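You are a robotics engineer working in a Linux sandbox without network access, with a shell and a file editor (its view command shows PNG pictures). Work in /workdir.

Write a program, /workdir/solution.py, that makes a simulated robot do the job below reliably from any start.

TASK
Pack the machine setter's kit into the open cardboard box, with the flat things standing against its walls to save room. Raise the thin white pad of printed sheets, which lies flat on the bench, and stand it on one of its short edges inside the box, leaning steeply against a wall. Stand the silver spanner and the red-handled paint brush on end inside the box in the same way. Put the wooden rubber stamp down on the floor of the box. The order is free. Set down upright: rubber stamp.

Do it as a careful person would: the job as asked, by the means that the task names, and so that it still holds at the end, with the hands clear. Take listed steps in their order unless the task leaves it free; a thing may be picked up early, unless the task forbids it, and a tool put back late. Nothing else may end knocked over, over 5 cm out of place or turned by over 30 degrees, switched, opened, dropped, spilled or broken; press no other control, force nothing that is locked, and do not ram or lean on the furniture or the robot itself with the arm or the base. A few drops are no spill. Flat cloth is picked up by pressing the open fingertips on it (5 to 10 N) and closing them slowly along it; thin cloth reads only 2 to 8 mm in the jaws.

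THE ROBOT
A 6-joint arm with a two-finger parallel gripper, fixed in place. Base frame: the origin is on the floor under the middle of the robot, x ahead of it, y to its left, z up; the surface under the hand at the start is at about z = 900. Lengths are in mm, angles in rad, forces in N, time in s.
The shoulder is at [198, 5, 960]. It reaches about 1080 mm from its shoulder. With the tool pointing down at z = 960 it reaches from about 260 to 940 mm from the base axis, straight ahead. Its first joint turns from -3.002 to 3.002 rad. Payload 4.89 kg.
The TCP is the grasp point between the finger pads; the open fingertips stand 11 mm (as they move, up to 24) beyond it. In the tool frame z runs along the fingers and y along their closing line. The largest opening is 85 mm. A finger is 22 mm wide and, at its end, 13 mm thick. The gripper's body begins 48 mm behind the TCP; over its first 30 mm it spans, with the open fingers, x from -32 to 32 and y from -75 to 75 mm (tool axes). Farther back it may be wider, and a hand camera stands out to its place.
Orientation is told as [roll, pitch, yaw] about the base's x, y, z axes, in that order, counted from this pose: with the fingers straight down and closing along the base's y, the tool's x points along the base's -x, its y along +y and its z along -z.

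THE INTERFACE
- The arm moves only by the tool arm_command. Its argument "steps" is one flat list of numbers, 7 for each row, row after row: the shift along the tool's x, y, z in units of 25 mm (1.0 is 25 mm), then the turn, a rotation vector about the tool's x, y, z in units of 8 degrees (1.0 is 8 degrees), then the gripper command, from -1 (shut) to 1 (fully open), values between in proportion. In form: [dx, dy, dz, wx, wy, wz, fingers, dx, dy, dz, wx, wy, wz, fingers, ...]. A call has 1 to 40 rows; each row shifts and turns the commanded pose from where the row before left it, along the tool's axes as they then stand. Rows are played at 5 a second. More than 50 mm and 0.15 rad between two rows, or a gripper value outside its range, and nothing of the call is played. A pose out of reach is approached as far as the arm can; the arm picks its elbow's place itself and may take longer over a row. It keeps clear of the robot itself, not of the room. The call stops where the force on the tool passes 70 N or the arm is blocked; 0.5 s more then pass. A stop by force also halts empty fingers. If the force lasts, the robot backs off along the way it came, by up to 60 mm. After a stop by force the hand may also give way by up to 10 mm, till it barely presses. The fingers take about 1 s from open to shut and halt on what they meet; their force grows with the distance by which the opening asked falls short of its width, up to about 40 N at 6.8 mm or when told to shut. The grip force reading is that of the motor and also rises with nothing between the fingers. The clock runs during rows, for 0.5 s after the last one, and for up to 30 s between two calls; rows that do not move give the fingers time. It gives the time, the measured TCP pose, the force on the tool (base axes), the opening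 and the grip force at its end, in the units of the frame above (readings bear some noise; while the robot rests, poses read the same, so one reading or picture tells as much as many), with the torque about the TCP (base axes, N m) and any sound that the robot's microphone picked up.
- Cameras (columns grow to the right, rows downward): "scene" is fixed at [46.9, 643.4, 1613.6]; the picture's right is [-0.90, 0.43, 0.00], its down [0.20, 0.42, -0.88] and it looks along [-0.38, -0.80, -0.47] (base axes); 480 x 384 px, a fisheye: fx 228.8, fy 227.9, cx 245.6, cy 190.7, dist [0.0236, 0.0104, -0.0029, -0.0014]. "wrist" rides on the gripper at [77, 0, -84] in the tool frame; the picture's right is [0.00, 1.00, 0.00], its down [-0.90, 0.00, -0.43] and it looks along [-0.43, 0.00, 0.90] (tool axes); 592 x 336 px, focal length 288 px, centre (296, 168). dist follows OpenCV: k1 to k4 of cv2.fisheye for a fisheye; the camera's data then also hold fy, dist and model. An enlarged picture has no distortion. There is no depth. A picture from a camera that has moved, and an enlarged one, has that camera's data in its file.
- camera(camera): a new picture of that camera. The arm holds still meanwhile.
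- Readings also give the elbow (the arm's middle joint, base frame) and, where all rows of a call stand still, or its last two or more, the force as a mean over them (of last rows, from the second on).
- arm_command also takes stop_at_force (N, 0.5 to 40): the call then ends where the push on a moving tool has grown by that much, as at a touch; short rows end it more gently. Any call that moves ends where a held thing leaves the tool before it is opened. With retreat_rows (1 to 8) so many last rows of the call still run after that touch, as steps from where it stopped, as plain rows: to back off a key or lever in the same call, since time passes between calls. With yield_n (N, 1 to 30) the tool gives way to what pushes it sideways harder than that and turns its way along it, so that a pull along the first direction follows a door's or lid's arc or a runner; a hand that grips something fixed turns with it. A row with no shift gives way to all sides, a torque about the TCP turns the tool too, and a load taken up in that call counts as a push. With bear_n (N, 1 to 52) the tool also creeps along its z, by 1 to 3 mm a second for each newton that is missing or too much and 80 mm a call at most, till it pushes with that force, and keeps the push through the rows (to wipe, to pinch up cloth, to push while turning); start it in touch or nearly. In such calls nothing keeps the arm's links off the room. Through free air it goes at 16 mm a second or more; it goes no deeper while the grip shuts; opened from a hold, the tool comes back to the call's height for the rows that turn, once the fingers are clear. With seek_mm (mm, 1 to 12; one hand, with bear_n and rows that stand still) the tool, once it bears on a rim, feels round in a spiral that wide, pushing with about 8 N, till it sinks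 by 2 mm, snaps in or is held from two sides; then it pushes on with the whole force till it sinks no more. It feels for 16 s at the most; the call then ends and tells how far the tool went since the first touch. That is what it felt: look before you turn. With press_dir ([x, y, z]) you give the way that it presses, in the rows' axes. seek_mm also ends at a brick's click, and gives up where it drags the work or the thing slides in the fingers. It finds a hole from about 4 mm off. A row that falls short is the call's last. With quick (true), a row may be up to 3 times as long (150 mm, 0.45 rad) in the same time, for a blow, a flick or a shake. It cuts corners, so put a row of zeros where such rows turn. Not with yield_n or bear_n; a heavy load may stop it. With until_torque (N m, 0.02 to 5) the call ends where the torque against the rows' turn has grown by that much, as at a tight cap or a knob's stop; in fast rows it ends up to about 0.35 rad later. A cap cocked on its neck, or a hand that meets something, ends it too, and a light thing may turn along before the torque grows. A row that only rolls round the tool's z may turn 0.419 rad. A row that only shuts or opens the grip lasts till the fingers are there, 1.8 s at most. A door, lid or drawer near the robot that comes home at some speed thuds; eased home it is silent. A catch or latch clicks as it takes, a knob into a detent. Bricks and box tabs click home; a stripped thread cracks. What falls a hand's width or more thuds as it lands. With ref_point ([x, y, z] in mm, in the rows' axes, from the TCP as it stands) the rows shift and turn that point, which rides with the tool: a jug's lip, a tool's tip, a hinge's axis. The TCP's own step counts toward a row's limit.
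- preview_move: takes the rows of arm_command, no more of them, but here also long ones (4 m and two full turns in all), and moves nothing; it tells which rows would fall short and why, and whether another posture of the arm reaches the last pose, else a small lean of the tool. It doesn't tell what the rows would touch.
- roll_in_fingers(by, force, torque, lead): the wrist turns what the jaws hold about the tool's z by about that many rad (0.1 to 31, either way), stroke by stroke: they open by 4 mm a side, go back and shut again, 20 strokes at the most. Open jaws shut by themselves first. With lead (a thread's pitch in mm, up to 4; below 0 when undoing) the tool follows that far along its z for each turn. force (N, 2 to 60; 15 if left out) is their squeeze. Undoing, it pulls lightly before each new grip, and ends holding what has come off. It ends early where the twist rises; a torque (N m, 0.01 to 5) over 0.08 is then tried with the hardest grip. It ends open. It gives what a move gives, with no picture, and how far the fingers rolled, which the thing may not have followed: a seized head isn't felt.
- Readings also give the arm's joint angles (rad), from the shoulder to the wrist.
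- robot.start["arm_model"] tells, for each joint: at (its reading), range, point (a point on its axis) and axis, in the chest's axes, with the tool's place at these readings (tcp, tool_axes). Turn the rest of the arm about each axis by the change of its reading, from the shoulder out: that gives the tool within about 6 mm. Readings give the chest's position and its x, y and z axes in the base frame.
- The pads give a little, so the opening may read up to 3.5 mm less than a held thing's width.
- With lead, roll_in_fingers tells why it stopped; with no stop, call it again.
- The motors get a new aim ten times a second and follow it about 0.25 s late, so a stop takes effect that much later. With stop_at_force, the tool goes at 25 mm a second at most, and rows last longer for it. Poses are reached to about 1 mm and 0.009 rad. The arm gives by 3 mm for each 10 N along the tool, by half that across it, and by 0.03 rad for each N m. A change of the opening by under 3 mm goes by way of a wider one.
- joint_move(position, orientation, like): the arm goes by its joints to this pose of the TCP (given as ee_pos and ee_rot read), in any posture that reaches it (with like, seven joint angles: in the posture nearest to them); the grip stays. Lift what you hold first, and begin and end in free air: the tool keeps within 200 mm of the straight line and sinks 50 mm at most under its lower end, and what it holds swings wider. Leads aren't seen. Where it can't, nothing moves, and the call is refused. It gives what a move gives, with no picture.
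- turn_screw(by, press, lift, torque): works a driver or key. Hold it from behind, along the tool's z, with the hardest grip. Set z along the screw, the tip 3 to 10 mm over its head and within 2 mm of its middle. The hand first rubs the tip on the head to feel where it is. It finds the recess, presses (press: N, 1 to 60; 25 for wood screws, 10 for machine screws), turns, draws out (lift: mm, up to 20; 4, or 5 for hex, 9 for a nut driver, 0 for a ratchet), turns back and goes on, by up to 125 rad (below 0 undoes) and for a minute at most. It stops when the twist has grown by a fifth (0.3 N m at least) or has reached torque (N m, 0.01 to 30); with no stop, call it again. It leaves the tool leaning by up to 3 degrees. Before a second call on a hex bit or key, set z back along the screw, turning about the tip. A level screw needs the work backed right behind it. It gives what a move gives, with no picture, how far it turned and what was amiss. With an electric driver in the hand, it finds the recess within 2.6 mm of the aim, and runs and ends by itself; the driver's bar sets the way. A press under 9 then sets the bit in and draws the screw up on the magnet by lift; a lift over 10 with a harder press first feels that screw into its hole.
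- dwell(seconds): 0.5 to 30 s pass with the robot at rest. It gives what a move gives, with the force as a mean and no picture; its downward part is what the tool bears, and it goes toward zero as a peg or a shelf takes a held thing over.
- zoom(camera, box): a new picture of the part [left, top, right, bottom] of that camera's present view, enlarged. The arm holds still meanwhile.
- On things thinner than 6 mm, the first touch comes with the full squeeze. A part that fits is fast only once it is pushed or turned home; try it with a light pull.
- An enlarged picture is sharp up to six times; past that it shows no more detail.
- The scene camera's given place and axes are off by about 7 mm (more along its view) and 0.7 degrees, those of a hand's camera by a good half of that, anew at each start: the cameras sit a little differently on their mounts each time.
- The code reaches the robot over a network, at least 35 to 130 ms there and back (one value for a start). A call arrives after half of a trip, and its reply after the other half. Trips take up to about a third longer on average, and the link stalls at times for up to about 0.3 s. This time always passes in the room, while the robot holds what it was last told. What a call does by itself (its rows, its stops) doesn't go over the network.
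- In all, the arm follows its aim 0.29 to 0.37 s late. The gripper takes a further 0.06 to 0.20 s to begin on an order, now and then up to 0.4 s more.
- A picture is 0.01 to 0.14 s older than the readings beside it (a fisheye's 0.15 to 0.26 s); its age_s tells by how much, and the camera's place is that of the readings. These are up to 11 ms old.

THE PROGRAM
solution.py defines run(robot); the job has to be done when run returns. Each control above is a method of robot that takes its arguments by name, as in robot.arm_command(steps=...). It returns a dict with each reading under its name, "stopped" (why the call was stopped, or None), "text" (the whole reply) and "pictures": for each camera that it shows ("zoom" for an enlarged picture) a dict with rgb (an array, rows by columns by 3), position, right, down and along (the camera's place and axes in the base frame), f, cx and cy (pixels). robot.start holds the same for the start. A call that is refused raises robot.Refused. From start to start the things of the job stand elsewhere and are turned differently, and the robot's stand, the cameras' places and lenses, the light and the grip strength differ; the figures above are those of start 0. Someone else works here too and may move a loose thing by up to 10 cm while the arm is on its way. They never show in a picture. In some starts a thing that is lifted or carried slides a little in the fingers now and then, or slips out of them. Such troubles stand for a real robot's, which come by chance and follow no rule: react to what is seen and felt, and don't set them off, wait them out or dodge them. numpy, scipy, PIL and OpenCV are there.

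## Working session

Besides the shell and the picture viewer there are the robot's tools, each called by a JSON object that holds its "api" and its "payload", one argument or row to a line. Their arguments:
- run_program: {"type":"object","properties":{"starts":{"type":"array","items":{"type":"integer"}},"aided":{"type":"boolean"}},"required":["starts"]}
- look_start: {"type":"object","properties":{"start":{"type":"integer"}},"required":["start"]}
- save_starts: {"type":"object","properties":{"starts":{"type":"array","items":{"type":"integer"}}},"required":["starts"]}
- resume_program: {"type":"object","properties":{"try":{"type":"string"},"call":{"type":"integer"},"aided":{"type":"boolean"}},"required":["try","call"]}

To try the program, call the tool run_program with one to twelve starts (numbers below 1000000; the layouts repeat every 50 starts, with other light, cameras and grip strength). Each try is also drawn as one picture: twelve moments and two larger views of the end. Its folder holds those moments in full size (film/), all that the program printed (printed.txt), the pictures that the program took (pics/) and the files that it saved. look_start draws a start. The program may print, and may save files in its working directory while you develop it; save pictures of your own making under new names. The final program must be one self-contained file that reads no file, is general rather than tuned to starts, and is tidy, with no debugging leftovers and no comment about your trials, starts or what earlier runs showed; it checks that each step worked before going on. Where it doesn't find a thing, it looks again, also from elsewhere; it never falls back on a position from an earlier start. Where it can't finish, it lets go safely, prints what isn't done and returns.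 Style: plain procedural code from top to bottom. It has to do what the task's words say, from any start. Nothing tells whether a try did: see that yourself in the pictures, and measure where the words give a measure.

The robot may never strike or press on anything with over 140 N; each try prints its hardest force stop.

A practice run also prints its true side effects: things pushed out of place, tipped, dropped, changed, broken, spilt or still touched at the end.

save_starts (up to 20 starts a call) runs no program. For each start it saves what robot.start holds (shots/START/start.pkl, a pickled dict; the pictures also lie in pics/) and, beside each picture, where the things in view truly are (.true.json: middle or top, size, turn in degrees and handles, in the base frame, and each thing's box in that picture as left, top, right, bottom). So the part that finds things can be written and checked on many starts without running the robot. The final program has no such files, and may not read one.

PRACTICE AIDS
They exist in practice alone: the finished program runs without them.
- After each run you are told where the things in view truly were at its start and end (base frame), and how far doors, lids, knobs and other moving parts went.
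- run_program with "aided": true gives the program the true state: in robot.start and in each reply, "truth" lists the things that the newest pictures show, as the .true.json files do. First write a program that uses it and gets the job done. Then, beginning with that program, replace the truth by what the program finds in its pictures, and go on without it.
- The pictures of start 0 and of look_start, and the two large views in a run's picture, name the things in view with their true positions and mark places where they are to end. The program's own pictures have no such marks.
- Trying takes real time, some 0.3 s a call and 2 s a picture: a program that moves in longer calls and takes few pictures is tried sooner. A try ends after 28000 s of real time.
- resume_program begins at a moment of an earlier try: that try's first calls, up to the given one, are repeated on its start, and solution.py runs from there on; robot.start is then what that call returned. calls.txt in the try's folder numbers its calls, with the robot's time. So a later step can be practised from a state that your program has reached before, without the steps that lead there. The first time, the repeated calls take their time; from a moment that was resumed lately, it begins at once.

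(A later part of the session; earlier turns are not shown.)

```bash
cd /workdir && ls -la src && wc -l src/*.py && cat src/mk.sh && cat src/a_head.py
```

```text
total 332
drwxr-xr-x  2 agent agent  4096 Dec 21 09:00 .
drwxr-xr-x 10 agent agent  4096 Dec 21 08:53 ..
-rw-r--r--  1 agent agent 20078 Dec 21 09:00 a_head.py
-rw-r--r--  1 agent agent 10851 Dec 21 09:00 b_pics.py
-rw-r--r--  1 agent agent 12302 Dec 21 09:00 c_find.py
-rw-r--r--  1 agent agent  3760 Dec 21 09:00 c_grip.py
-rw-r--r--  1 agent agent 72876 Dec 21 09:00 core.py
-rw-r--r--  1 agent agent  5922 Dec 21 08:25 d_1know.py
-rw-r--r--  1 agent agent 13272 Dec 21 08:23 d_2plan.py
-rw-r--r--  1 agent agent  6691 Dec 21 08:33 d_3act.py
-rw-r--r--  1 agent agent  2344 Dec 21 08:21 dv.py
-rw-r--r--  1 agent agent 72895 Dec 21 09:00 lib.py
-rw-r--r--  1 agent agent   224 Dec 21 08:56 mk.sh
-rw-r--r--  1 agent agent   867 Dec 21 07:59 prep.py
-rw-r--r--  1 agent agent   612 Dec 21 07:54 t.py
-rw-r--r--  1 agent agent   821 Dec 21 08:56 t10.py
-rw-r--r--  1 agent agent  1731 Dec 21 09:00 t11.py
-rw-r--r--  1 agent agent   802 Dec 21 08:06 t3.py
-rw-r--r--  1 agent agent   336 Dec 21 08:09 t4.py
-rw-r--r--  1 agent agent  1099 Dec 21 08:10 t5.py
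-rw-r--r--  1 agent agent  1399 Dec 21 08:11 t6.py
-rw-r--r--  1 agent agent  1219 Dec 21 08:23 t7.py
-rw-r--r--  1 agent agent   383 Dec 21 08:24 t8.py
-rw-r--r--  1 agent agent   733 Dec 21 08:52 t9.py
-rw-r--r--  1 agent agent   997 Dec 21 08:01 v1.py
-rw-r--r--  1 agent agent   460 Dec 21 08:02 v2.py
-rw-r--r--  1 agent agent   932 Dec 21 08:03 v3.py
-rw-r--r--  1 agent agent   700 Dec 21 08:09 v4.py
-rw-r--r--  1 agent agent   329 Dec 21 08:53 v5.py
-rw-r--r--  1 agent agent   404 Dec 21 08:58 v6.py
-rw-r--r--  1 agent agent  3410 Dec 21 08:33 x_dev.py
-rw-r--r--  1 agent agent   856 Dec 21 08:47 x_drift.py
-rw-r--r--  1 agent agent   983 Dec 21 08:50 x_mast.py
-rw-r--r--  1 agent agent  1200 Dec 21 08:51 x_prev.py
-rw-r--r--  1 agent agent   582 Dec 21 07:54 x_survey.py
   469 src/a_head.py
   227 src/b_pics.py
   237 src/c_find.py
    68 src/c_grip.py
  1603 src/core.py
   141 src/d_1know.py
   268 src/d_2plan.py
   193 src/d_3act.py
    39 src/dv.py
  1605 src/lib.py
    13 src/prep.py
    10 src/t.py
    13 src/t10.py
    24 src/t11.py
    16 src/t3.py
     6 src/t4.py
    17 src/t5.py
    19 src/t6.py
    21 src/t7.py
     7 src/t8.py
     7 src/t9.py
    20 src/v1.py
    10 src/v2.py
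    18 src/v3.py
    13 src/v4.py
     6 src/v5.py
     9 src/v6.py
    61 src/x_dev.py
    17 src/x_drift.py
    20 src/x_mast.py
    22 src/x_prev.py
    14 src/x_survey.py
  5213 total
cd /workdir/src && cat a_head.py b_pics.py c_find.py c_grip.py d_*.py > core.py && (cat core.py; echo; echo 'def log(*a): pass') > lib.py && cat core.py ${1:-x_dev.py} > ../solution.py && python -m py_compile ../solution.py
"""Pack the machine setter's kit into the open cardboard box.

The hand camera surveys the bench, calibrates itself and maps what stands about. The stamp is set on
the floor of the box. Spanner and brush are gripped at a slant, turned on end and leant on a wall.
The pad is too wide for the jaws, so it is slid over the bench's edge, pinched there and leant too.

Lengths are in mm and angles in rad. A pose is a 4 x 4 matrix in the base frame. A thing's frame has
its origin in its middle and x along its length; z points up while it rests as it does on the bench.
"""
from itertools import product
from types import SimpleNamespace

import cv2
import numpy as np
from scipy import ndimage
from scipy.optimize import least_squares, minimize
from scipy.spatial import cKDTree
from scipy.spatial.transform import Rotation

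EX, EY, EZ = np.eye(3)
DEG = np.pi / 180

# The robot.
TOOL_DOWN = np.diag([-1.0, 1.0, -1.0])
ARM_BASE = np.array([60.0, 0.0, 960.0])
UPPER_ARM, FOREARM, SIDE_STEP, WRIST_LINK, HAND_LENGTH = 425.0, 392.0, 134.0, 100.0, 242.0
JOINT_LOW = np.array([-2.6, -0.6, 0.3, -1.05, 0.35, -3.02])
JOINT_HIGH = np.array([2.6, 1.85, 2.76, 4.65, 2.79, 3.02])
CAMERA_MOUNT = np.array([[0, -0.9027, -0.4303, 77], [1, 0, 0, 0], [0, -0.4303, 0.9027, -85], [0, 0, 0, 1]])
MAST_HEAD = np.array([-63.0, -198.0, 1530.0])
SHUT, OPEN = 0.0, 85.0

# The bench, the box and the kit.
BENCH_Z, FLOOR_Z, RIM_Z = 900.0, 906.0, 1100.0
BOX_HALF = np.array([130.5, 100.5])
RIM_HALF = BOX_HALF + 7
BOX_SKIRT = 28.0
BACK_DEPTH = 440.0
SIZE = {"stamp": (62, 32, 78), "spanner": (174, 30, 9), "brush": (220, 51, 17), "pad": (148, 105, 6)}
KNOB_Z, KNOB_RADIUS = 22.0, 17.0

# How things are held: the end that will stand on the floor, the place of the grip, and a cost.
HOLDS = {"spanner": ((1, -48, 0), (-1, 30, 10)), "brush": ((1, -72, 0), (-1, 35, 10))}
SLANT = {"spanner": 47, "brush": 42}
BALANCE = {"spanner": (0, -25, 25), "brush": (28, -70)}
HOVER = 70.0
LEAN = 14 * DEG
PRESS_GAP, PINCH_GAP, PINCH = 72.0, 44.0, 28 * DEG
PAD_GAP, PAD_FOOT, PAD_TILT = 15.0, 44.0, 20 * DEG

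# Pictures are laid out on a plane in cells of this size, and each cell is rated for these traits.
CELL = 1.5
TRAITS = ("seen", "red", "warm", "dark", "vivid", "spine", "ink", "shade", "busy")

FACE_Z = {"spanner": 4, "brush": 13, "pad": 6}
SURE = {"box": 0.4, "stamp": 0.66, "spanner": 0.56, "brush": 0.55, "pad": 0.55}

job = SimpleNamespace()


class Setback(Exception):
    """A step did not work; the thing in hand has to be looked for and tackled afresh."""


# ---------------------------------------------------------------- geometry

def unit(v):
    return v / np.linalg.norm(v, axis=-1, keepdims=True)


def heading(angle):
    return np.array([np.cos(angle), np.sin(angle), 0.0])


def wrap(angle):
    return (angle + np.pi) % (2 * np.pi) - np.pi


def turn(axis, angle):
    """Rotation matrices about a unit axis, for one angle or many."""
    k = np.cross(np.eye(3), axis)
    angle = np.asarray(angle, float)[..., None, None]
    return np.eye(3) + np.sin(angle) * k + (1 - np.cos(angle)) * (k @ k)


def pose(place, axes=np.eye(3)):
    place = np.asarray(place, float)
    T = np.zeros(np.broadcast_shapes(place.shape[:-1], axes.shape[:-2]) + (4, 4))
    T[..., :3, :3], T[..., :3, 3], T[..., 3, 3] = axes, place, 1
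    return T


def flat_pose(x, y, z, yaw):
    return pose([x, y, z], turn(EZ, yaw))


def yaw_of(T):
    return np.arctan2(T[1, 0], T[0, 0])


def shifted(T, by):
    return pose(by) @ T


def placed(T, points):
    """Points given in the frame T, told in the base frame."""
    return np.asarray(points, float) @ np.swapaxes(T[..., :3, :3], -1, -2) + T[..., None, :3, 3]


def within(T, points):
    """Points given in the base frame, told in the frame T."""
    return (np.asarray(points, float) - T[:3, 3]) @ T[:3, :3]


def tool_axes(z, y):
    z = unit(z)
    y = unit(y - z * (y @ z))
    return np.column_stack([np.cross(y, z), y, z])


def tool_at(point, local, axes):
    """The pose with these axes that puts its point `local` on `point`."""
    return pose(point - axes @ np.asarray(local, float), axes)


def line(stations, step=15.0, swing=0.08):
    """Poses along straight legs through the stations, the first one included."""
    poses = [stations[0][None]]
    for a, b in zip(stations, stations[1:]):
        shift = b[:3, 3] - a[:3, 3]
        spin = Rotation.from_matrix(a[:3, :3].T @ b[:3, :3]).as_rotvec()
        count = int(max(np.linalg.norm(shift) / step, np.linalg.norm(spin) / swing)) + 1
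        t = np.linspace(0, 1, count + 1)[1:, None]
        poses.append(pose(a[:3, 3] + t * shift, a[:3, :3] @ Rotation.from_rotvec(t * spin).as_matrix()))
    return np.concatenate(poses)


# ---------------------------------------------------------------- the arm and its room

def arm_frames(Q):
    """For rows of joint angles: the tool's poses, and the arm's corner points from shoulder to wrist."""
    base = turn(EZ, Q[:, 0])
    upper = base @ turn(EY, Q[:, 1])
    fore = base @ turn(EY, Q[:, 1] + Q[:, 2])
    wrist = base @ turn(EY, Q[:, 1] + Q[:, 2] - Q[:, 3])
    side = base[..., 1]
    shoulder = ARM_BASE + SIDE_STEP * side
    elbow = ARM_BASE + UPPER_ARM * upper[..., 2]
    cuff = elbow + FOREARM * fore[..., 2]
    centre = cuff + SIDE_STEP * side + WRIST_LINK * wrist[..., 0]
    axes = wrist @ turn(EX, np.pi / 2 - Q[:, 4]) @ TOOL_DOWN @ turn(EZ, Q[:, 5])
    corners = [shoulder, elbow + SIDE_STEP * side, elbow, cuff, cuff + SIDE_STEP * side, centre]
    return pose(centre + HAND_LENGTH * axes[..., 2], axes), np.stack(corners, 1)


def joints_for(poses):
    """Joint angles for rows of tool poses, elbow up; None if one of them is out of reach."""
    centre = poses[:, :3, 3] - HAND_LENGTH * poses[:, :3, 2] - ARM_BASE
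    radius = np.hypot(centre[:, 0], centre[:, 1])
    if radius.min() < SIDE_STEP + 90:
        return None
    q1 = np.arctan2(centre[:, 1], centre[:, 0]) - np.arcsin(SIDE_STEP / radius)
    axes = turn(EZ, -q1) @ poses[:, :3, :3]
    q5 = np.arccos(np.clip(axes[:, 1, 2], -1, 1))
    pitch = np.arctan2(-axes[:, 0, 2], -axes[:, 2, 2])
    out = np.sqrt(radius ** 2 - SIDE_STEP ** 2) - WRIST_LINK * np.cos(pitch)
    up = centre[:, 2] + WRIST_LINK * np.sin(pitch)
    bend = (out ** 2 + up ** 2 - UPPER_ARM ** 2 - FOREARM ** 2) / (2 * UPPER_ARM * FOREARM)
    if np.abs(bend).max() > 1:
        return None
    q3 = np.arccos(bend)
    q2 = np.arctan2(out, up) - np.arctan2(FOREARM * np.sin(q3), UPPER_ARM + FOREARM * bend)
    roll = TOOL_DOWN @ turn(EX, q5 - np.pi / 2) @ turn(EY, -pitch) @ axes
    q6 = np.unwrap(np.arctan2(roll[:, 1, 0], roll[:, 0, 0]))
    Q = np.column_stack([q1, q2, q3, q2 + q3 - pitch, q5, q6])
    return Q if np.all((Q > JOINT_LOW) & (Q < JOINT_HIGH)) else None


def tip_z(gap):
    """How far the fingertips stand beyond the TCP at this opening."""
    return np.sqrt(57.5 ** 2 - (gap / 2 - 5.5) ** 2) - 33.3


def finger_balls(gap):
    return np.array([(x, side * (gap / 2 + 6.5), tip_z(gap) - back, 7)
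                     for x, side, back in product((-4.5, 4.5), (-1, 1), (7, 19, 32))])


def hand_balls(gap):
    """Balls (x, y, z, radius) in the tool frame that fill the hand behind its fingers."""
    balls = [(0, 0, -110, 42), (0, 0, -140, 42), (0, 0, -180, 44), (0, 0, -220, 48), (0, 0, -255, 50),
             (82, 0, -97, 22), (55, 0, -115, 12)]
    for side in (-1, 1):
        balls += [(0, side * 63, z, 13) for z in (-44, -58, -72, -86)]
        balls += [(0, side * (gap / 2 + 20), tip_z(gap) - 50, 12), (0, side * 20, -80, 32),
                  (0, side * (gap / 2 + 5), tip_z(gap) - 54, 19)]
    return np.array(balls, float)


def half_width(name, x):
    """Half the width of the spanner or the brush at x along its length."""
    if name == "spanner":
        return np.interp(x, [-87, -84, -80, -76.5, -72, -66, 40, 59, 65, 73, 80, 87],
                         [0, 7, 10, 10.5, 9.5, 6.3, 6.3, 8, 12.5, 14.5, 13, 7])
    return np.interp(x, [-110, -105, -96, -82, -62, -38, -27, -8, 14, 52, 110],
                     [0, 8, 12.5, 14.8, 12.8, 9.5, 11, 19, 24.5, 24.5, 25.5])


def thing_balls(name):
    """Balls (x, y, z, radius) in a thing's own frame that fill it."""
    length, width, height = SIZE[name]
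    if name == "stamp":
        base = [(x, y, -29, 10) for x in (-23, -8, 8, 23) for y in (-8, 8)]
        return np.array(base + [(0, 0, -8, 10), (0, 0, 6, 11), (0, 0, KNOB_Z, KNOB_RADIUS)], float)
    radius = height / 2
    balls = []
    for x in np.linspace(radius - length / 2, length / 2 - radius, 13):
        half = max((width / 2 if name == "pad" else half_width(name, x)) - radius, 0)
        balls += [(x, y, 0, radius) for y in np.linspace(-half, half, int(half / 8) + 2)]
    return np.array(balls)


def moved_balls(T, balls):
    return np.column_stack([placed(T, balls[:, :3]), balls[:, 3]])


def outside(*overshoots):
    """Signed distance from a block, given how far a point lies beyond each of its faces."""
    overshoots = np.array(np.broadcast_arrays(*overshoots))
    return np.linalg.norm(np.maximum(overshoots, 0), axis=0) + np.minimum(overshoots.max(0), 0)


def from_bench(points):
    """Distance from the bench and from the handles on its front."""
    depth, z = within(job.bench, points)[..., 0], points[..., 2]
    return np.minimum(outside(-depth, z - BENCH_Z), outside(-depth - 30, z - BENCH_Z + 45))


def from_mast(points):
    """Distance from the mast behind the arm and from the housing on top of it."""
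    apart = points - MAST_HEAD
    return np.minimum(np.linalg.norm(apart[..., :2], axis=-1) - 20, np.linalg.norm(apart, axis=-1) - 118)


def from_box(points):
    """Distance from the box's walls with their turned-down flaps."""
    beyond = np.abs(within(job.box, points)[..., :2]) - BOX_HALF
    skirt = np.interp(points[..., 2:], [RIM_Z - 100, RIM_Z], [BOX_SKIRT, 8])
    return outside(-np.max(beyond, -1), outside(*np.moveaxis(beyond - skirt, -1, 0)), points[..., 2] - RIM_Z)


def from_others(points, but):
    """Distance from the mapped clutter, the unmapped back of the bench and the kit but one thing."""
    depth, along = np.moveaxis(within(job.bench, points)[..., :2], -1, 0)
    distance = BACK_DEPTH - depth
    for name, T in job.things.items():
        there = within(job.bench, T[:3, 3])
        nook = np.minimum(there[0] + 130 - depth, 220 - np.abs(along - there[1]))
        distance = np.maximum(distance, np.minimum(nook, 1250 - points[..., 2]))
    distance = np.minimum(distance, job.clutter.query(points, distance_upper_bound=110)[0])
    for name, T in job.things.items():
        if name != but:
            balls = moved_balls(T, thing_balls(name))
            gaps, nearest = cKDTree(balls[:, :3]).query(points)
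            distance = np.minimum(distance, gaps - balls[nearest, 3])
    return distance


def link_balls(corners):
    """The middles and radii of balls that fill the arm's links, for rows of its corner points."""
    shares = np.linspace(0, 1, 7)[:, None]
    links = [corners[:, i, None] * (1 - shares) + corners[:, i + 1, None] * shares for i in range(5)]
    return np.concatenate(links, 1), np.repeat([54, 60, 44, 48, 45], len(shares))


def room_at(Q, gap, name=None, grip=None, touching=False):
    """Least free space about the arm for each row of joint angles.

    name is the thing being worked on and grip its pose in the tool, if it moves with the hand.
    With touching, the fingers and that thing are meant to come close to the bench and the box.
    """
    poses, corners = arm_frames(Q)
    links, link_radii = link_balls(corners)
    tips = finger_balls(gap)
    if grip is not None:
        tips = np.vstack([tips, moved_balls(grip, thing_balls(name))])
    balls = np.vstack([tips, hand_balls(gap)])
    points = np.concatenate([placed(poses, balls[:, :3]), links], 1)
    fixed = np.minimum(from_bench(points), from_box(points))
    if touching:
        fixed[:, :len(tips)] = np.inf
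    room = np.min([fixed, from_mast(points), from_others(points, name)], 0) - np.concatenate([balls[:, 3], link_radii])
    front = np.nonzero(balls[:, 2] > -150)[0]
    apart = np.linalg.norm(points[:, front, None] - links[:, None, :21], axis=-1).min(-1)
    return np.minimum(room.min(1), (apart - balls[front, 3] - 55).min(1))


def room_along(stations, gap, name=None, grip=None, touching=False):
    """Least free space on straight legs through the stations; minus infinity if out of reach."""
    Q = joints_for(line(stations))
    return -np.inf if Q is None else room_at(Q, gap, name, grip, touching).min()


def best_plan(plans, least=3.0, enough=22.0):
    """Of (cost, legs, plan) the plan with the best balance of cost and room, or None.

    legs holds the arguments of room_along for each stretch that has to be free.
    """
    best, best_worth = None, -np.inf
    for cost, legs, plan in sorted(plans, key=lambda entry: entry[0]):
        if enough - cost <= best_worth:
            break
        room = enough
        for leg in legs:
            room = min(room, room_along(*leg))
            if room < least or room - cost <= best_worth:
                break
        else:
            best, best_worth = plan, room - cost
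    return best


# ---------------------------------------------------------------- moving

def note(reply):
    axes = Rotation.from_euler("xyz", reply["ee_rot"]).as_matrix() @ TOOL_DOWN
    job.tool = pose(reply["ee_pos"], axes)
    job.joints = np.delete(np.array(reply["joint angles"], float), 2)
    job.width = reply["grip_width"]
    job.reply = reply


def play(poses, gaps=None, **options):
    """Send one row for each pose; returns why the arm stopped early, or None."""
    gaps = [job.gap] * len(poses) if gaps is None else gaps
    for first in range(0, len(poses), 40):
        steps = []
        for T, job.gap in zip(poses[first:first + 40], gaps[first:first + 40]):
            change = np.linalg.inv(job.aim) @ T
            spin = Rotation.from_matrix(change[:3, :3]).as_rotvec()
            steps += [*(change[:3, 3] / 25), *(spin / (8 * DEG)), np.clip(2 * job.gap / OPEN - 1, -1, 1)]
            job.aim = T
        reply = job.robot.arm_command(steps=[float(value) for value in steps], **options)
        note(reply)
        stopped = reply["stopped"] or ("out of reach" if "out of reach" in reply["text"] else None)
        if stopped or "bear_n" in options or np.linalg.norm(job.aim[:3, 3] - job.tool[:3, 3]) > 12:
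            job.aim = job.tool
        if stopped:
            return stopped
    return None


def check_hold():
    if job.held and job.width < 0.4 * job.held_width:
        raise Setback(f"the {job.held} slipped out of the fingers")


def play_through(poses, **options):
    stopped = play(poses, **options)
    check_hold()
    if stopped:
        raise Setback(f"the arm was stopped: {stopped}")


def go(*stations, step=25.0, **options):
    """Move straight through the stations, by `step` mm a row."""
    play_through(line([job.aim, *stations], step, min(0.12, step / 200))[1:], **options)


def set_gap(gap, pace=17.0):
    """Open or shut the fingers by `pace` mm a row."""
    gaps = np.linspace(job.width, gap, int(abs(gap - job.width) / pace) + 2)[1:].tolist() + [gap] * 3
    play([job.aim] * len(gaps), gaps)


def creep(*stations, force=4.0, step=5.0):
    """Move slowly through the stations till something is touched; tells whether that happened."""
    stopped = play(line([job.aim, *stations], step)[1:], stop_at_force=force)
    check_hold()
    return stopped is not None


def feel_down(limit, force=2.5):
    """Sink very slowly by up to `limit` mm; tells whether something was touched."""
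    return creep(shifted(job.aim, -limit * EZ), force=force, step=1.0)


def joint_path(corners):
    """Joint angles along straight legs in joint space, close enough together to be rows."""
    path = [corners[0][None]]
    for a, b in zip(corners, corners[1:]):
        probe = arm_frames(np.linspace(a, b, 9))[0]
        shift = np.linalg.norm(np.diff(probe[:, :3, 3], axis=0), axis=1).max()
        spin = Rotation.from_matrix(np.swapaxes(probe[:-1, :3, :3], 1, 2) @ probe[1:, :3, :3]).magnitude().max()
        path.append(np.linspace(a, b, int(8 * max(shift / 32, spin / 0.12)) + 2)[1:])
    return np.concatenate(path)


def clear_path(path):
    """Whether the arm keeps its distance from everything along a path; it may be closer at the ends."""
    load = (job.width, job.held, job.grip if job.held else None)
    way = np.cumsum(np.linalg.norm(np.diff(path, axis=0, prepend=path[:1]), axis=1))
    first, last = room_at(path[[0, -1]], *load) - 2
    margin = np.minimum(np.minimum(first + 40 * way, last + 40 * (way[-1] - way)), 22)
    return all(np.all(room_at(path[::every], *load) >= margin[::every]) for every in (5, 1))


def low_routes(start, end):
    """Routes that carry a thing low along the front of the bench, and raise and turn it late."""
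    ends = arm_frames(np.array([start, end]))[0]
    middles = (ends @ job.grip)[:, :3, 3]
    first, last = within(job.bench, middles)[:, 1]
    for share, depth, higher in product((0, 0.25, 0.45, 0.6, 0.75), (110, 170, 230), (0, 60)):
        place = placed(job.bench, [[depth, first + share * (last - first), 0]])[0]
        corners = []
        for T, middle, rise_by in zip(ends, middles, (higher, -higher)):
            swing = np.diff([np.arctan2(*(point - ARM_BASE)[1::-1]) for point in (middle, place)])[0]
            corners.append(joints_for(flat_pose(*place[:2], middle[2] + rise_by, swing) @ shifted(T, -middle)[None]))
        if all(corner is not None for corner in corners):
            yield [start, corners[0][0], corners[1][0], end]


def route_costs(routes):
    """How long routes are; with a thing in the hand, stretches count the more the worse a fall there would be."""
    shares = np.linspace(0, 1, 8)[:, None]
    Q = np.concatenate([routes[:, i, None] * (1 - shares) + routes[:, i + 1, None] * shares for i in range(3)], 1)
    lengths = np.linalg.norm(np.diff(Q, axis=1) * [2, 1.5, 1, 1, 1, 1], axis=2)
    if not job.held:
        return lengths.sum(1)
    middles = (arm_frames(Q[:, 1:].reshape(-1, 6))[0] @ job.grip)[:, :3, 3]
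    depth, _, height = within(job.bench, middles).T
    off_bench = np.interp(depth - height / 6, [-150, 0, 60], [12, 4, 0]) + np.interp(depth + height / 6, [260, 380], [0, 3])
    over_box = np.interp((np.abs(within(job.box, middles)[:, :2]) - BOX_HALF).max(1), [0, 110], [2, 0])
    return (lengths * ((0.3 + height / 300) * (1 + over_box) + off_bench).reshape(lengths.shape)).sum(1)


def route_to(goal):
    """A free path in joint space to a tool pose, direct or by way of other postures; None if there is none."""
    start, end = job.joints, joints_for(goal[None])[0]
    routes = [np.linspace(start, end, 4)] + (list(low_routes(start, end)) if job.held else [])
    for spread in np.linspace(0.05, 0.7, 500):
        shares = np.sort(job.dice.uniform(0, 1, (2, 1)), 0) + job.dice.normal(0, spread / 2, (2, 6))
        detour = job.dice.normal(0, spread, (job.dice.integers(1, 3), 6)) * [0.3, 0.6, 0.6, 0.8, 0.5, 0.3]
        corners = start + np.clip(shares, 0, 1) * (end - start) + detour
        routes.append([start, *np.clip(corners, JOINT_LOW, JOINT_HIGH), end])
    routes = np.array(routes)
    for route in routes[np.argsort(route_costs(routes))]:
        path = joint_path(route)
        if clear_path(path):
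            return path
    return None


def path_poses(path, goal):
    return np.concatenate([line([job.aim, *arm_frames(path[1:])[0]], 45, 0.14)[1:], [goal]])


def travel(goal):
    """Go to a tool pose through free air, rising first if there is no way from here."""
    if joints_for(goal[None]) is None:
        raise Setback("a place is out of the arm's reach")
    for _ in range(5):
        path = route_to(goal)
        if path is not None:
            return play_through(path_poses(path, goal))
        higher = shifted(job.aim, 60 * EZ)
        if joints_for(higher[None]) is None or creep(higher, force=8):
            break
    raise Setback("there is no free way for the arm")
```

```bash
cd /workdir && cat src/b_pics.py
```

```text
# ---------------------------------------------------------------- pictures

def view_of(picture):
    """A picture of the hand camera with its pose as given and as calibrated."""
    given = pose(picture["position"], np.column_stack([picture["right"], picture["down"], picture["along"]]))
    lens = np.array([[picture["f"], 0, picture["cx"] - 0.5], [0, picture["f"], picture["cy"] - 0.5], [0, 0, 1]])
    view = SimpleNamespace(rgb=np.asarray(picture["rgb"], np.uint8), lens=lens, given=given, tool=job.tool,
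                           pose=given @ job.camera_fix)
    view.free = hand_free(view, job.width)
    return view


def snap():
    return view_of(job.robot.camera(camera="wrist")["pictures"]["wrist"])


def pixels(view, points):
    seen = within(view.pose, points) @ view.lens.T
    return seen[..., :2] / np.maximum(seen[..., 2:], 1e-3)


def rays(view, spots, camera=None):
    spots = np.concatenate([spots, np.ones_like(spots[..., :1])], -1)
    return unit(spots @ np.linalg.inv(view.lens).T @ (view.pose if camera is None else camera)[:3, :3].T)


def at_height(view, spots, z):
    way = rays(view, np.asarray(spots, float))
    return view.pose[:3, 3] + way * ((z - view.pose[2, 3]) / way[..., 2])[..., None]


def plane_map(view, plane):
    """The homography from (x, y) in the frame `plane` to pixels."""
    return view.lens @ (np.linalg.inv(view.pose) @ plane)[:3, [0, 1, 3]]


def sample(image, spots):
    """Values of an image at spots (x, y) given as rows or as a grid; zero outside it."""
    grid = np.asarray(spots, np.float32)
    values = cv2.remap(image, grid.reshape(-1, grid.shape[-2], 2), None, cv2.INTER_LINEAR)
    return values.reshape(grid.shape[:-1] + image.shape[2:])


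def blot(mask, view, points, value):
    """Fill the outline that a convex body has in the view."""
    points = points[within(view.pose, points)[:, 2] > 10]
    if len(points) > 2:
        hull = cv2.convexHull(pixels(view, points).astype(np.float32))
        cv2.fillConvexPoly(mask, np.round(hull * 8).astype(np.int32), value, cv2.LINE_8, 3)


def block(xs, ys, zs):
    return np.array(list(product(xs, ys, zs)), float)


def hand_free(view, gap):
    """Mask of the pixels that the hand does not hide."""
    free = np.ones(view.rgb.shape[:2], np.uint8)
    half, tip = gap / 2, tip_z(gap)
    slack = 2.0 if job.calibrated else 7.0
    parts = [((-11, 11), (half, half + 13), (tip - 42, tip)), ((-19, 19), (half - 2, half + 32), (tip - 66, tip - 41)),
             ((-11, 11), (52, 76), (-60, -32))]
    for side, (xs, ys, zs) in product((-1, 1), parts):
        corners = block(*(np.add(span, (-slack, slack)) for span in (xs, ys, zs))) * [1, side, 1]
        blot(free, view, placed(view.tool, corners), 0)
    return free


def blur(image, sigma):
    return cv2.GaussianBlur(image, (0, 0), sigma)


def log_colour(view):
    return np.log(view.rgb.astype(np.float32) + 20) - job.cast


def camera_pose(place, target, top, drop=0.0):
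    """The tool pose for a camera at `place` with its picture's top toward `top`, and the target
    seen `drop` rad above the picture's middle."""
    along = unit(target - place)
    right = unit(np.cross(along, top))
    axes = np.column_stack([right, np.cross(along, right), along]) @ turn(EX, -drop)
    return pose(place, axes) @ np.linalg.inv(CAMERA_MOUNT)


# ---------------------------------------------------------------- the survey

def sweep_to(spot, tilt):
    """Swing the camera high over a spot, looking `tilt` rad outward, and take a picture; None if it can't."""
    out = unit((spot - ARM_BASE) * [1, 1, 0])
    for z in np.arange(1430, 1300, -10):
        place = np.array([spot[0], spot[1], z])
        goal = camera_pose(place, place + out * np.tan(tilt) - EZ, turn(EZ, 12 * DEG) @ out)
        Q = joints_for(goal[None])
        if Q is not None:
            path = joint_path([job.joints, Q[0]])
            links, radii = link_balls(arm_frames(path)[1])
            room = (from_mast(links) - radii).min(1)
            if room.min() >= min(room[0], 6):
                play(path_poses(path, goal))
                return snap()
    return None


def edge_points(view):
    """Where the pale bench top meets the blue floor, on the plane of the top."""
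    colour = blur(view.rgb.astype(np.float32), 0.8)
    blue = (colour[..., 2] - colour[..., 0]) / (colour[..., 2] + colour[..., 0] + 10)
    floor = cv2.morphologyEx((blue > 0.27).astype(np.uint8), cv2.MORPH_OPEN, np.ones((5, 5)))
    shade = colour[..., 0]
    bright, dark = cv2.dilate(shade, np.ones((7, 7))), cv2.erode(shade, np.ones((7, 7)))
    pale = cv2.morphologyEx(((np.abs(blue) < 0.15) & (shade > 80)).astype(np.uint8), cv2.MORPH_OPEN, np.ones((7, 7)))
    near = (cv2.dilate(floor, np.ones((7, 7))) & cv2.dilate(pale, np.ones((7, 7))) & view.free) > 0
    level = np.where(near, shade - (bright + dark) / 2, np.nan)
    spots = []
    for step, a, b in (((1, 0), level[:, :-1], level[:, 1:]), ((0, 1), level[:-1], level[1:])):
        v, u = np.nonzero(a * b < 0)
        spots.append(np.column_stack([u, v]) + np.outer(a[v, u] / (a[v, u] - b[v, u]), step))
    return at_height(view, np.vstack(spots), BENCH_Z)


def find_bench(views):
    """Set the bench's frame: origin on its front edge, x into the bench, y along the edge."""
    points = np.vstack([edge_points(view) for view in views])[:, :2]
    most, bins = 0, np.arange(200, 650, 3)
    for angle in np.arange(-65, 65, 0.5) * DEG:
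        counts = np.convolve(np.histogram(points @ heading(angle)[:2], bins)[0], [1, 2, 1], "same")
        if counts.max() > most:
            most, edge = counts.max(), (angle, bins[counts.argmax()] + 1.5)
    if most < 150:
        return False
    for width in (6, 3, 2):
        on_edge = points[np.abs(points @ heading(edge[0])[:2] - edge[1]) < width]
        edge = least_squares(lambda e: on_edge @ heading(e[0])[:2] - e[1], edge, loss="soft_l1").x
    job.bench = pose(heading(edge[0]) * edge[1] + BENCH_Z * EZ, turn(EZ, edge[0]))
    job.bench_ends = np.percentile(on_edge @ job.bench[:2, 1], [0.5, 99.5])
    return True


def ray_miss(a, b, spots_a, spots_b, fix):
    """For matched spots of two views: by how many pixels their rays miss, and at what height."""
    camera_a, camera_b = a.given @ fix, b.given @ fix
    way_a, way_b = rays(a, spots_a, camera_a), rays(b, spots_b, camera_b)
    base, normal = camera_b[:3, 3] - camera_a[:3, 3], np.cross(way_a, way_b)
    sine = np.linalg.norm(normal, axis=1)
    far_a, far_b = ((np.cross(base, way) * normal).sum(1) / sine ** 2 for way in (way_b, way_a))
    return normal @ base / sine / np.hypot(far_a, far_b) * a.lens[0, 0], camera_a[2, 3] + far_a * way_a[:, 2]


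def calibrate(views):
    """Find how the camera really sits on the hand, from features that several views share."""
    sift = cv2.SIFT_create(1200, contrastThreshold=0.02, enable_precise_upscale=True)
    marks = [sift.detectAndCompute(cv2.cvtColor(view.rgb, cv2.COLOR_RGB2GRAY), view.free) for view in views]
    pairs = []
    for i, j in zip(*np.triu_indices(len(views), 1)):
        apart = np.linalg.norm(views[i].given[:3, 3] - views[j].given[:3, 3])
        if not 60 < apart < 600 or min(len(marks[i][0]), len(marks[j][0])) < 10:
            continue
        found = [m for m, n in cv2.BFMatcher().knnMatch(marks[i][1], marks[j][1], k=2) if m.distance < 0.8 * n.distance]
        if len(found) >= 5:
            spots_a = np.array([marks[i][0][m.queryIdx].pt for m in found])
            spots_b = np.array([marks[j][0][m.trainIdx].pt for m in found])
            miss, z = ray_miss(views[i], views[j], spots_a, spots_b, np.eye(4))
            sound = (np.abs(miss) < 8) & (z > 700) & (z < 1200)
            pairs.append((views[i], views[j], spots_a[sound], spots_b[sound]))

    def fix_of(x):
        return pose(x[:3], Rotation.from_rotvec(x[3:] * 0.002).as_matrix())

    def misses(x):
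        return np.concatenate([ray_miss(*pair, fix_of(x))[0] for pair in pairs] + [0.08 * x])

    x = np.zeros(6)
    for scale in (2.0, 0.7, 0.3):
        x = least_squares(misses, x, loss="cauchy", f_scale=scale).x
    job.camera_fix, job.calibrated = fix_of(x), True
    for view in views:
        view.pose = view.given @ job.camera_fix


def balance_white(views):
    """Find the camera's colour cast from the grey of the bench."""
    colours = np.vstack([np.log(view.rgb[::4, ::4].reshape(-1, 3) + 20.0) for view in views])
    tints = colours - colours.mean(1, keepdims=True)
    pale = (np.abs(tints).max(1) < 0.12) & (colours.min(1) > np.log(140)) & (colours.max(1) < np.log(255))
    job.cast = np.median(tints[pale], 0).astype(np.float32)


def surface_points(views, masks):
    """Points on the edges of whatever stands on the bench, by sweeping a plane through the views."""
    heights = np.arange(BENCH_Z - 16, BENCH_Z + 180, 8)
    details = []
    for view, mask in zip(views, masks):
        grey = log_colour(view).mean(2)
        detail = blur(grey, 0.9) - blur(grey, 2.5)
        details.append(detail / np.sqrt(cv2.blur(detail ** 2, (7, 7)) + 1e-5) * mask)
    clouds = []
    for view, detail in zip(views, details):
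        others = np.argsort([np.linalg.norm(other.pose[:3, 3] - view.pose[:3, 3]) for other in views])[1:5]
        v, u = np.nonzero(detail ** 2 > 0.7)
        v, u = v[(u + v) % 2 == 0], u[(u + v) % 2 == 0]
        scores = np.zeros((len(heights), len(others), len(u)), np.float32)
        for (k, z), (n, other) in product(enumerate(heights), enumerate(others)):
            warp = plane_map(views[other], pose(z * EZ)) @ np.linalg.inv(plane_map(view, pose(z * EZ)))
            seen = cv2.warpPerspective(details[other], warp, detail.shape[::-1], flags=cv2.WARP_INVERSE_MAP | 1)
            unlike = cv2.subtract(seen, detail)
            scores[k, n] = 1 - cv2.blur(cv2.multiply(unlike, unlike), (7, 7))[v, u]
        scores = np.sort(scores, 1)[:, -2:].mean(1)
        level, best = scores.argmax(0), scores.max(0)
        rival = np.where(np.abs(np.arange(len(heights))[:, None] - level) > 2, scores, -1).max(0)
        sure = (best > 0.62) & (best - rival > 0.2) & (level > 0)
        clouds.append(at_height(view, np.column_stack([u, v])[sure], heights[level[sure]]))
    points = np.vstack(clouds)
    votes = sum((cKDTree(cloud).query(points, distance_upper_bound=7)[0] < 7).astype(int) for cloud in clouds)
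    return points[votes >= 2]


def survey_views(shift=0.0):
    """Pictures from a zigzag above the bench, from its left end to its right."""
    views = []
    for count, along in enumerate(np.arange(680, -640, -90) + shift):
        spot = placed(job.bench, [[240 if count % 2 else 130, along, 0]])[0] - ARM_BASE
        spot *= min(1, (790 if count % 2 else 700) / np.hypot(*spot[:2]))
        views.append(sweep_to(spot + ARM_BASE, (4 if count % 2 else -7) * DEG))
    return [view for view in views if view]
```

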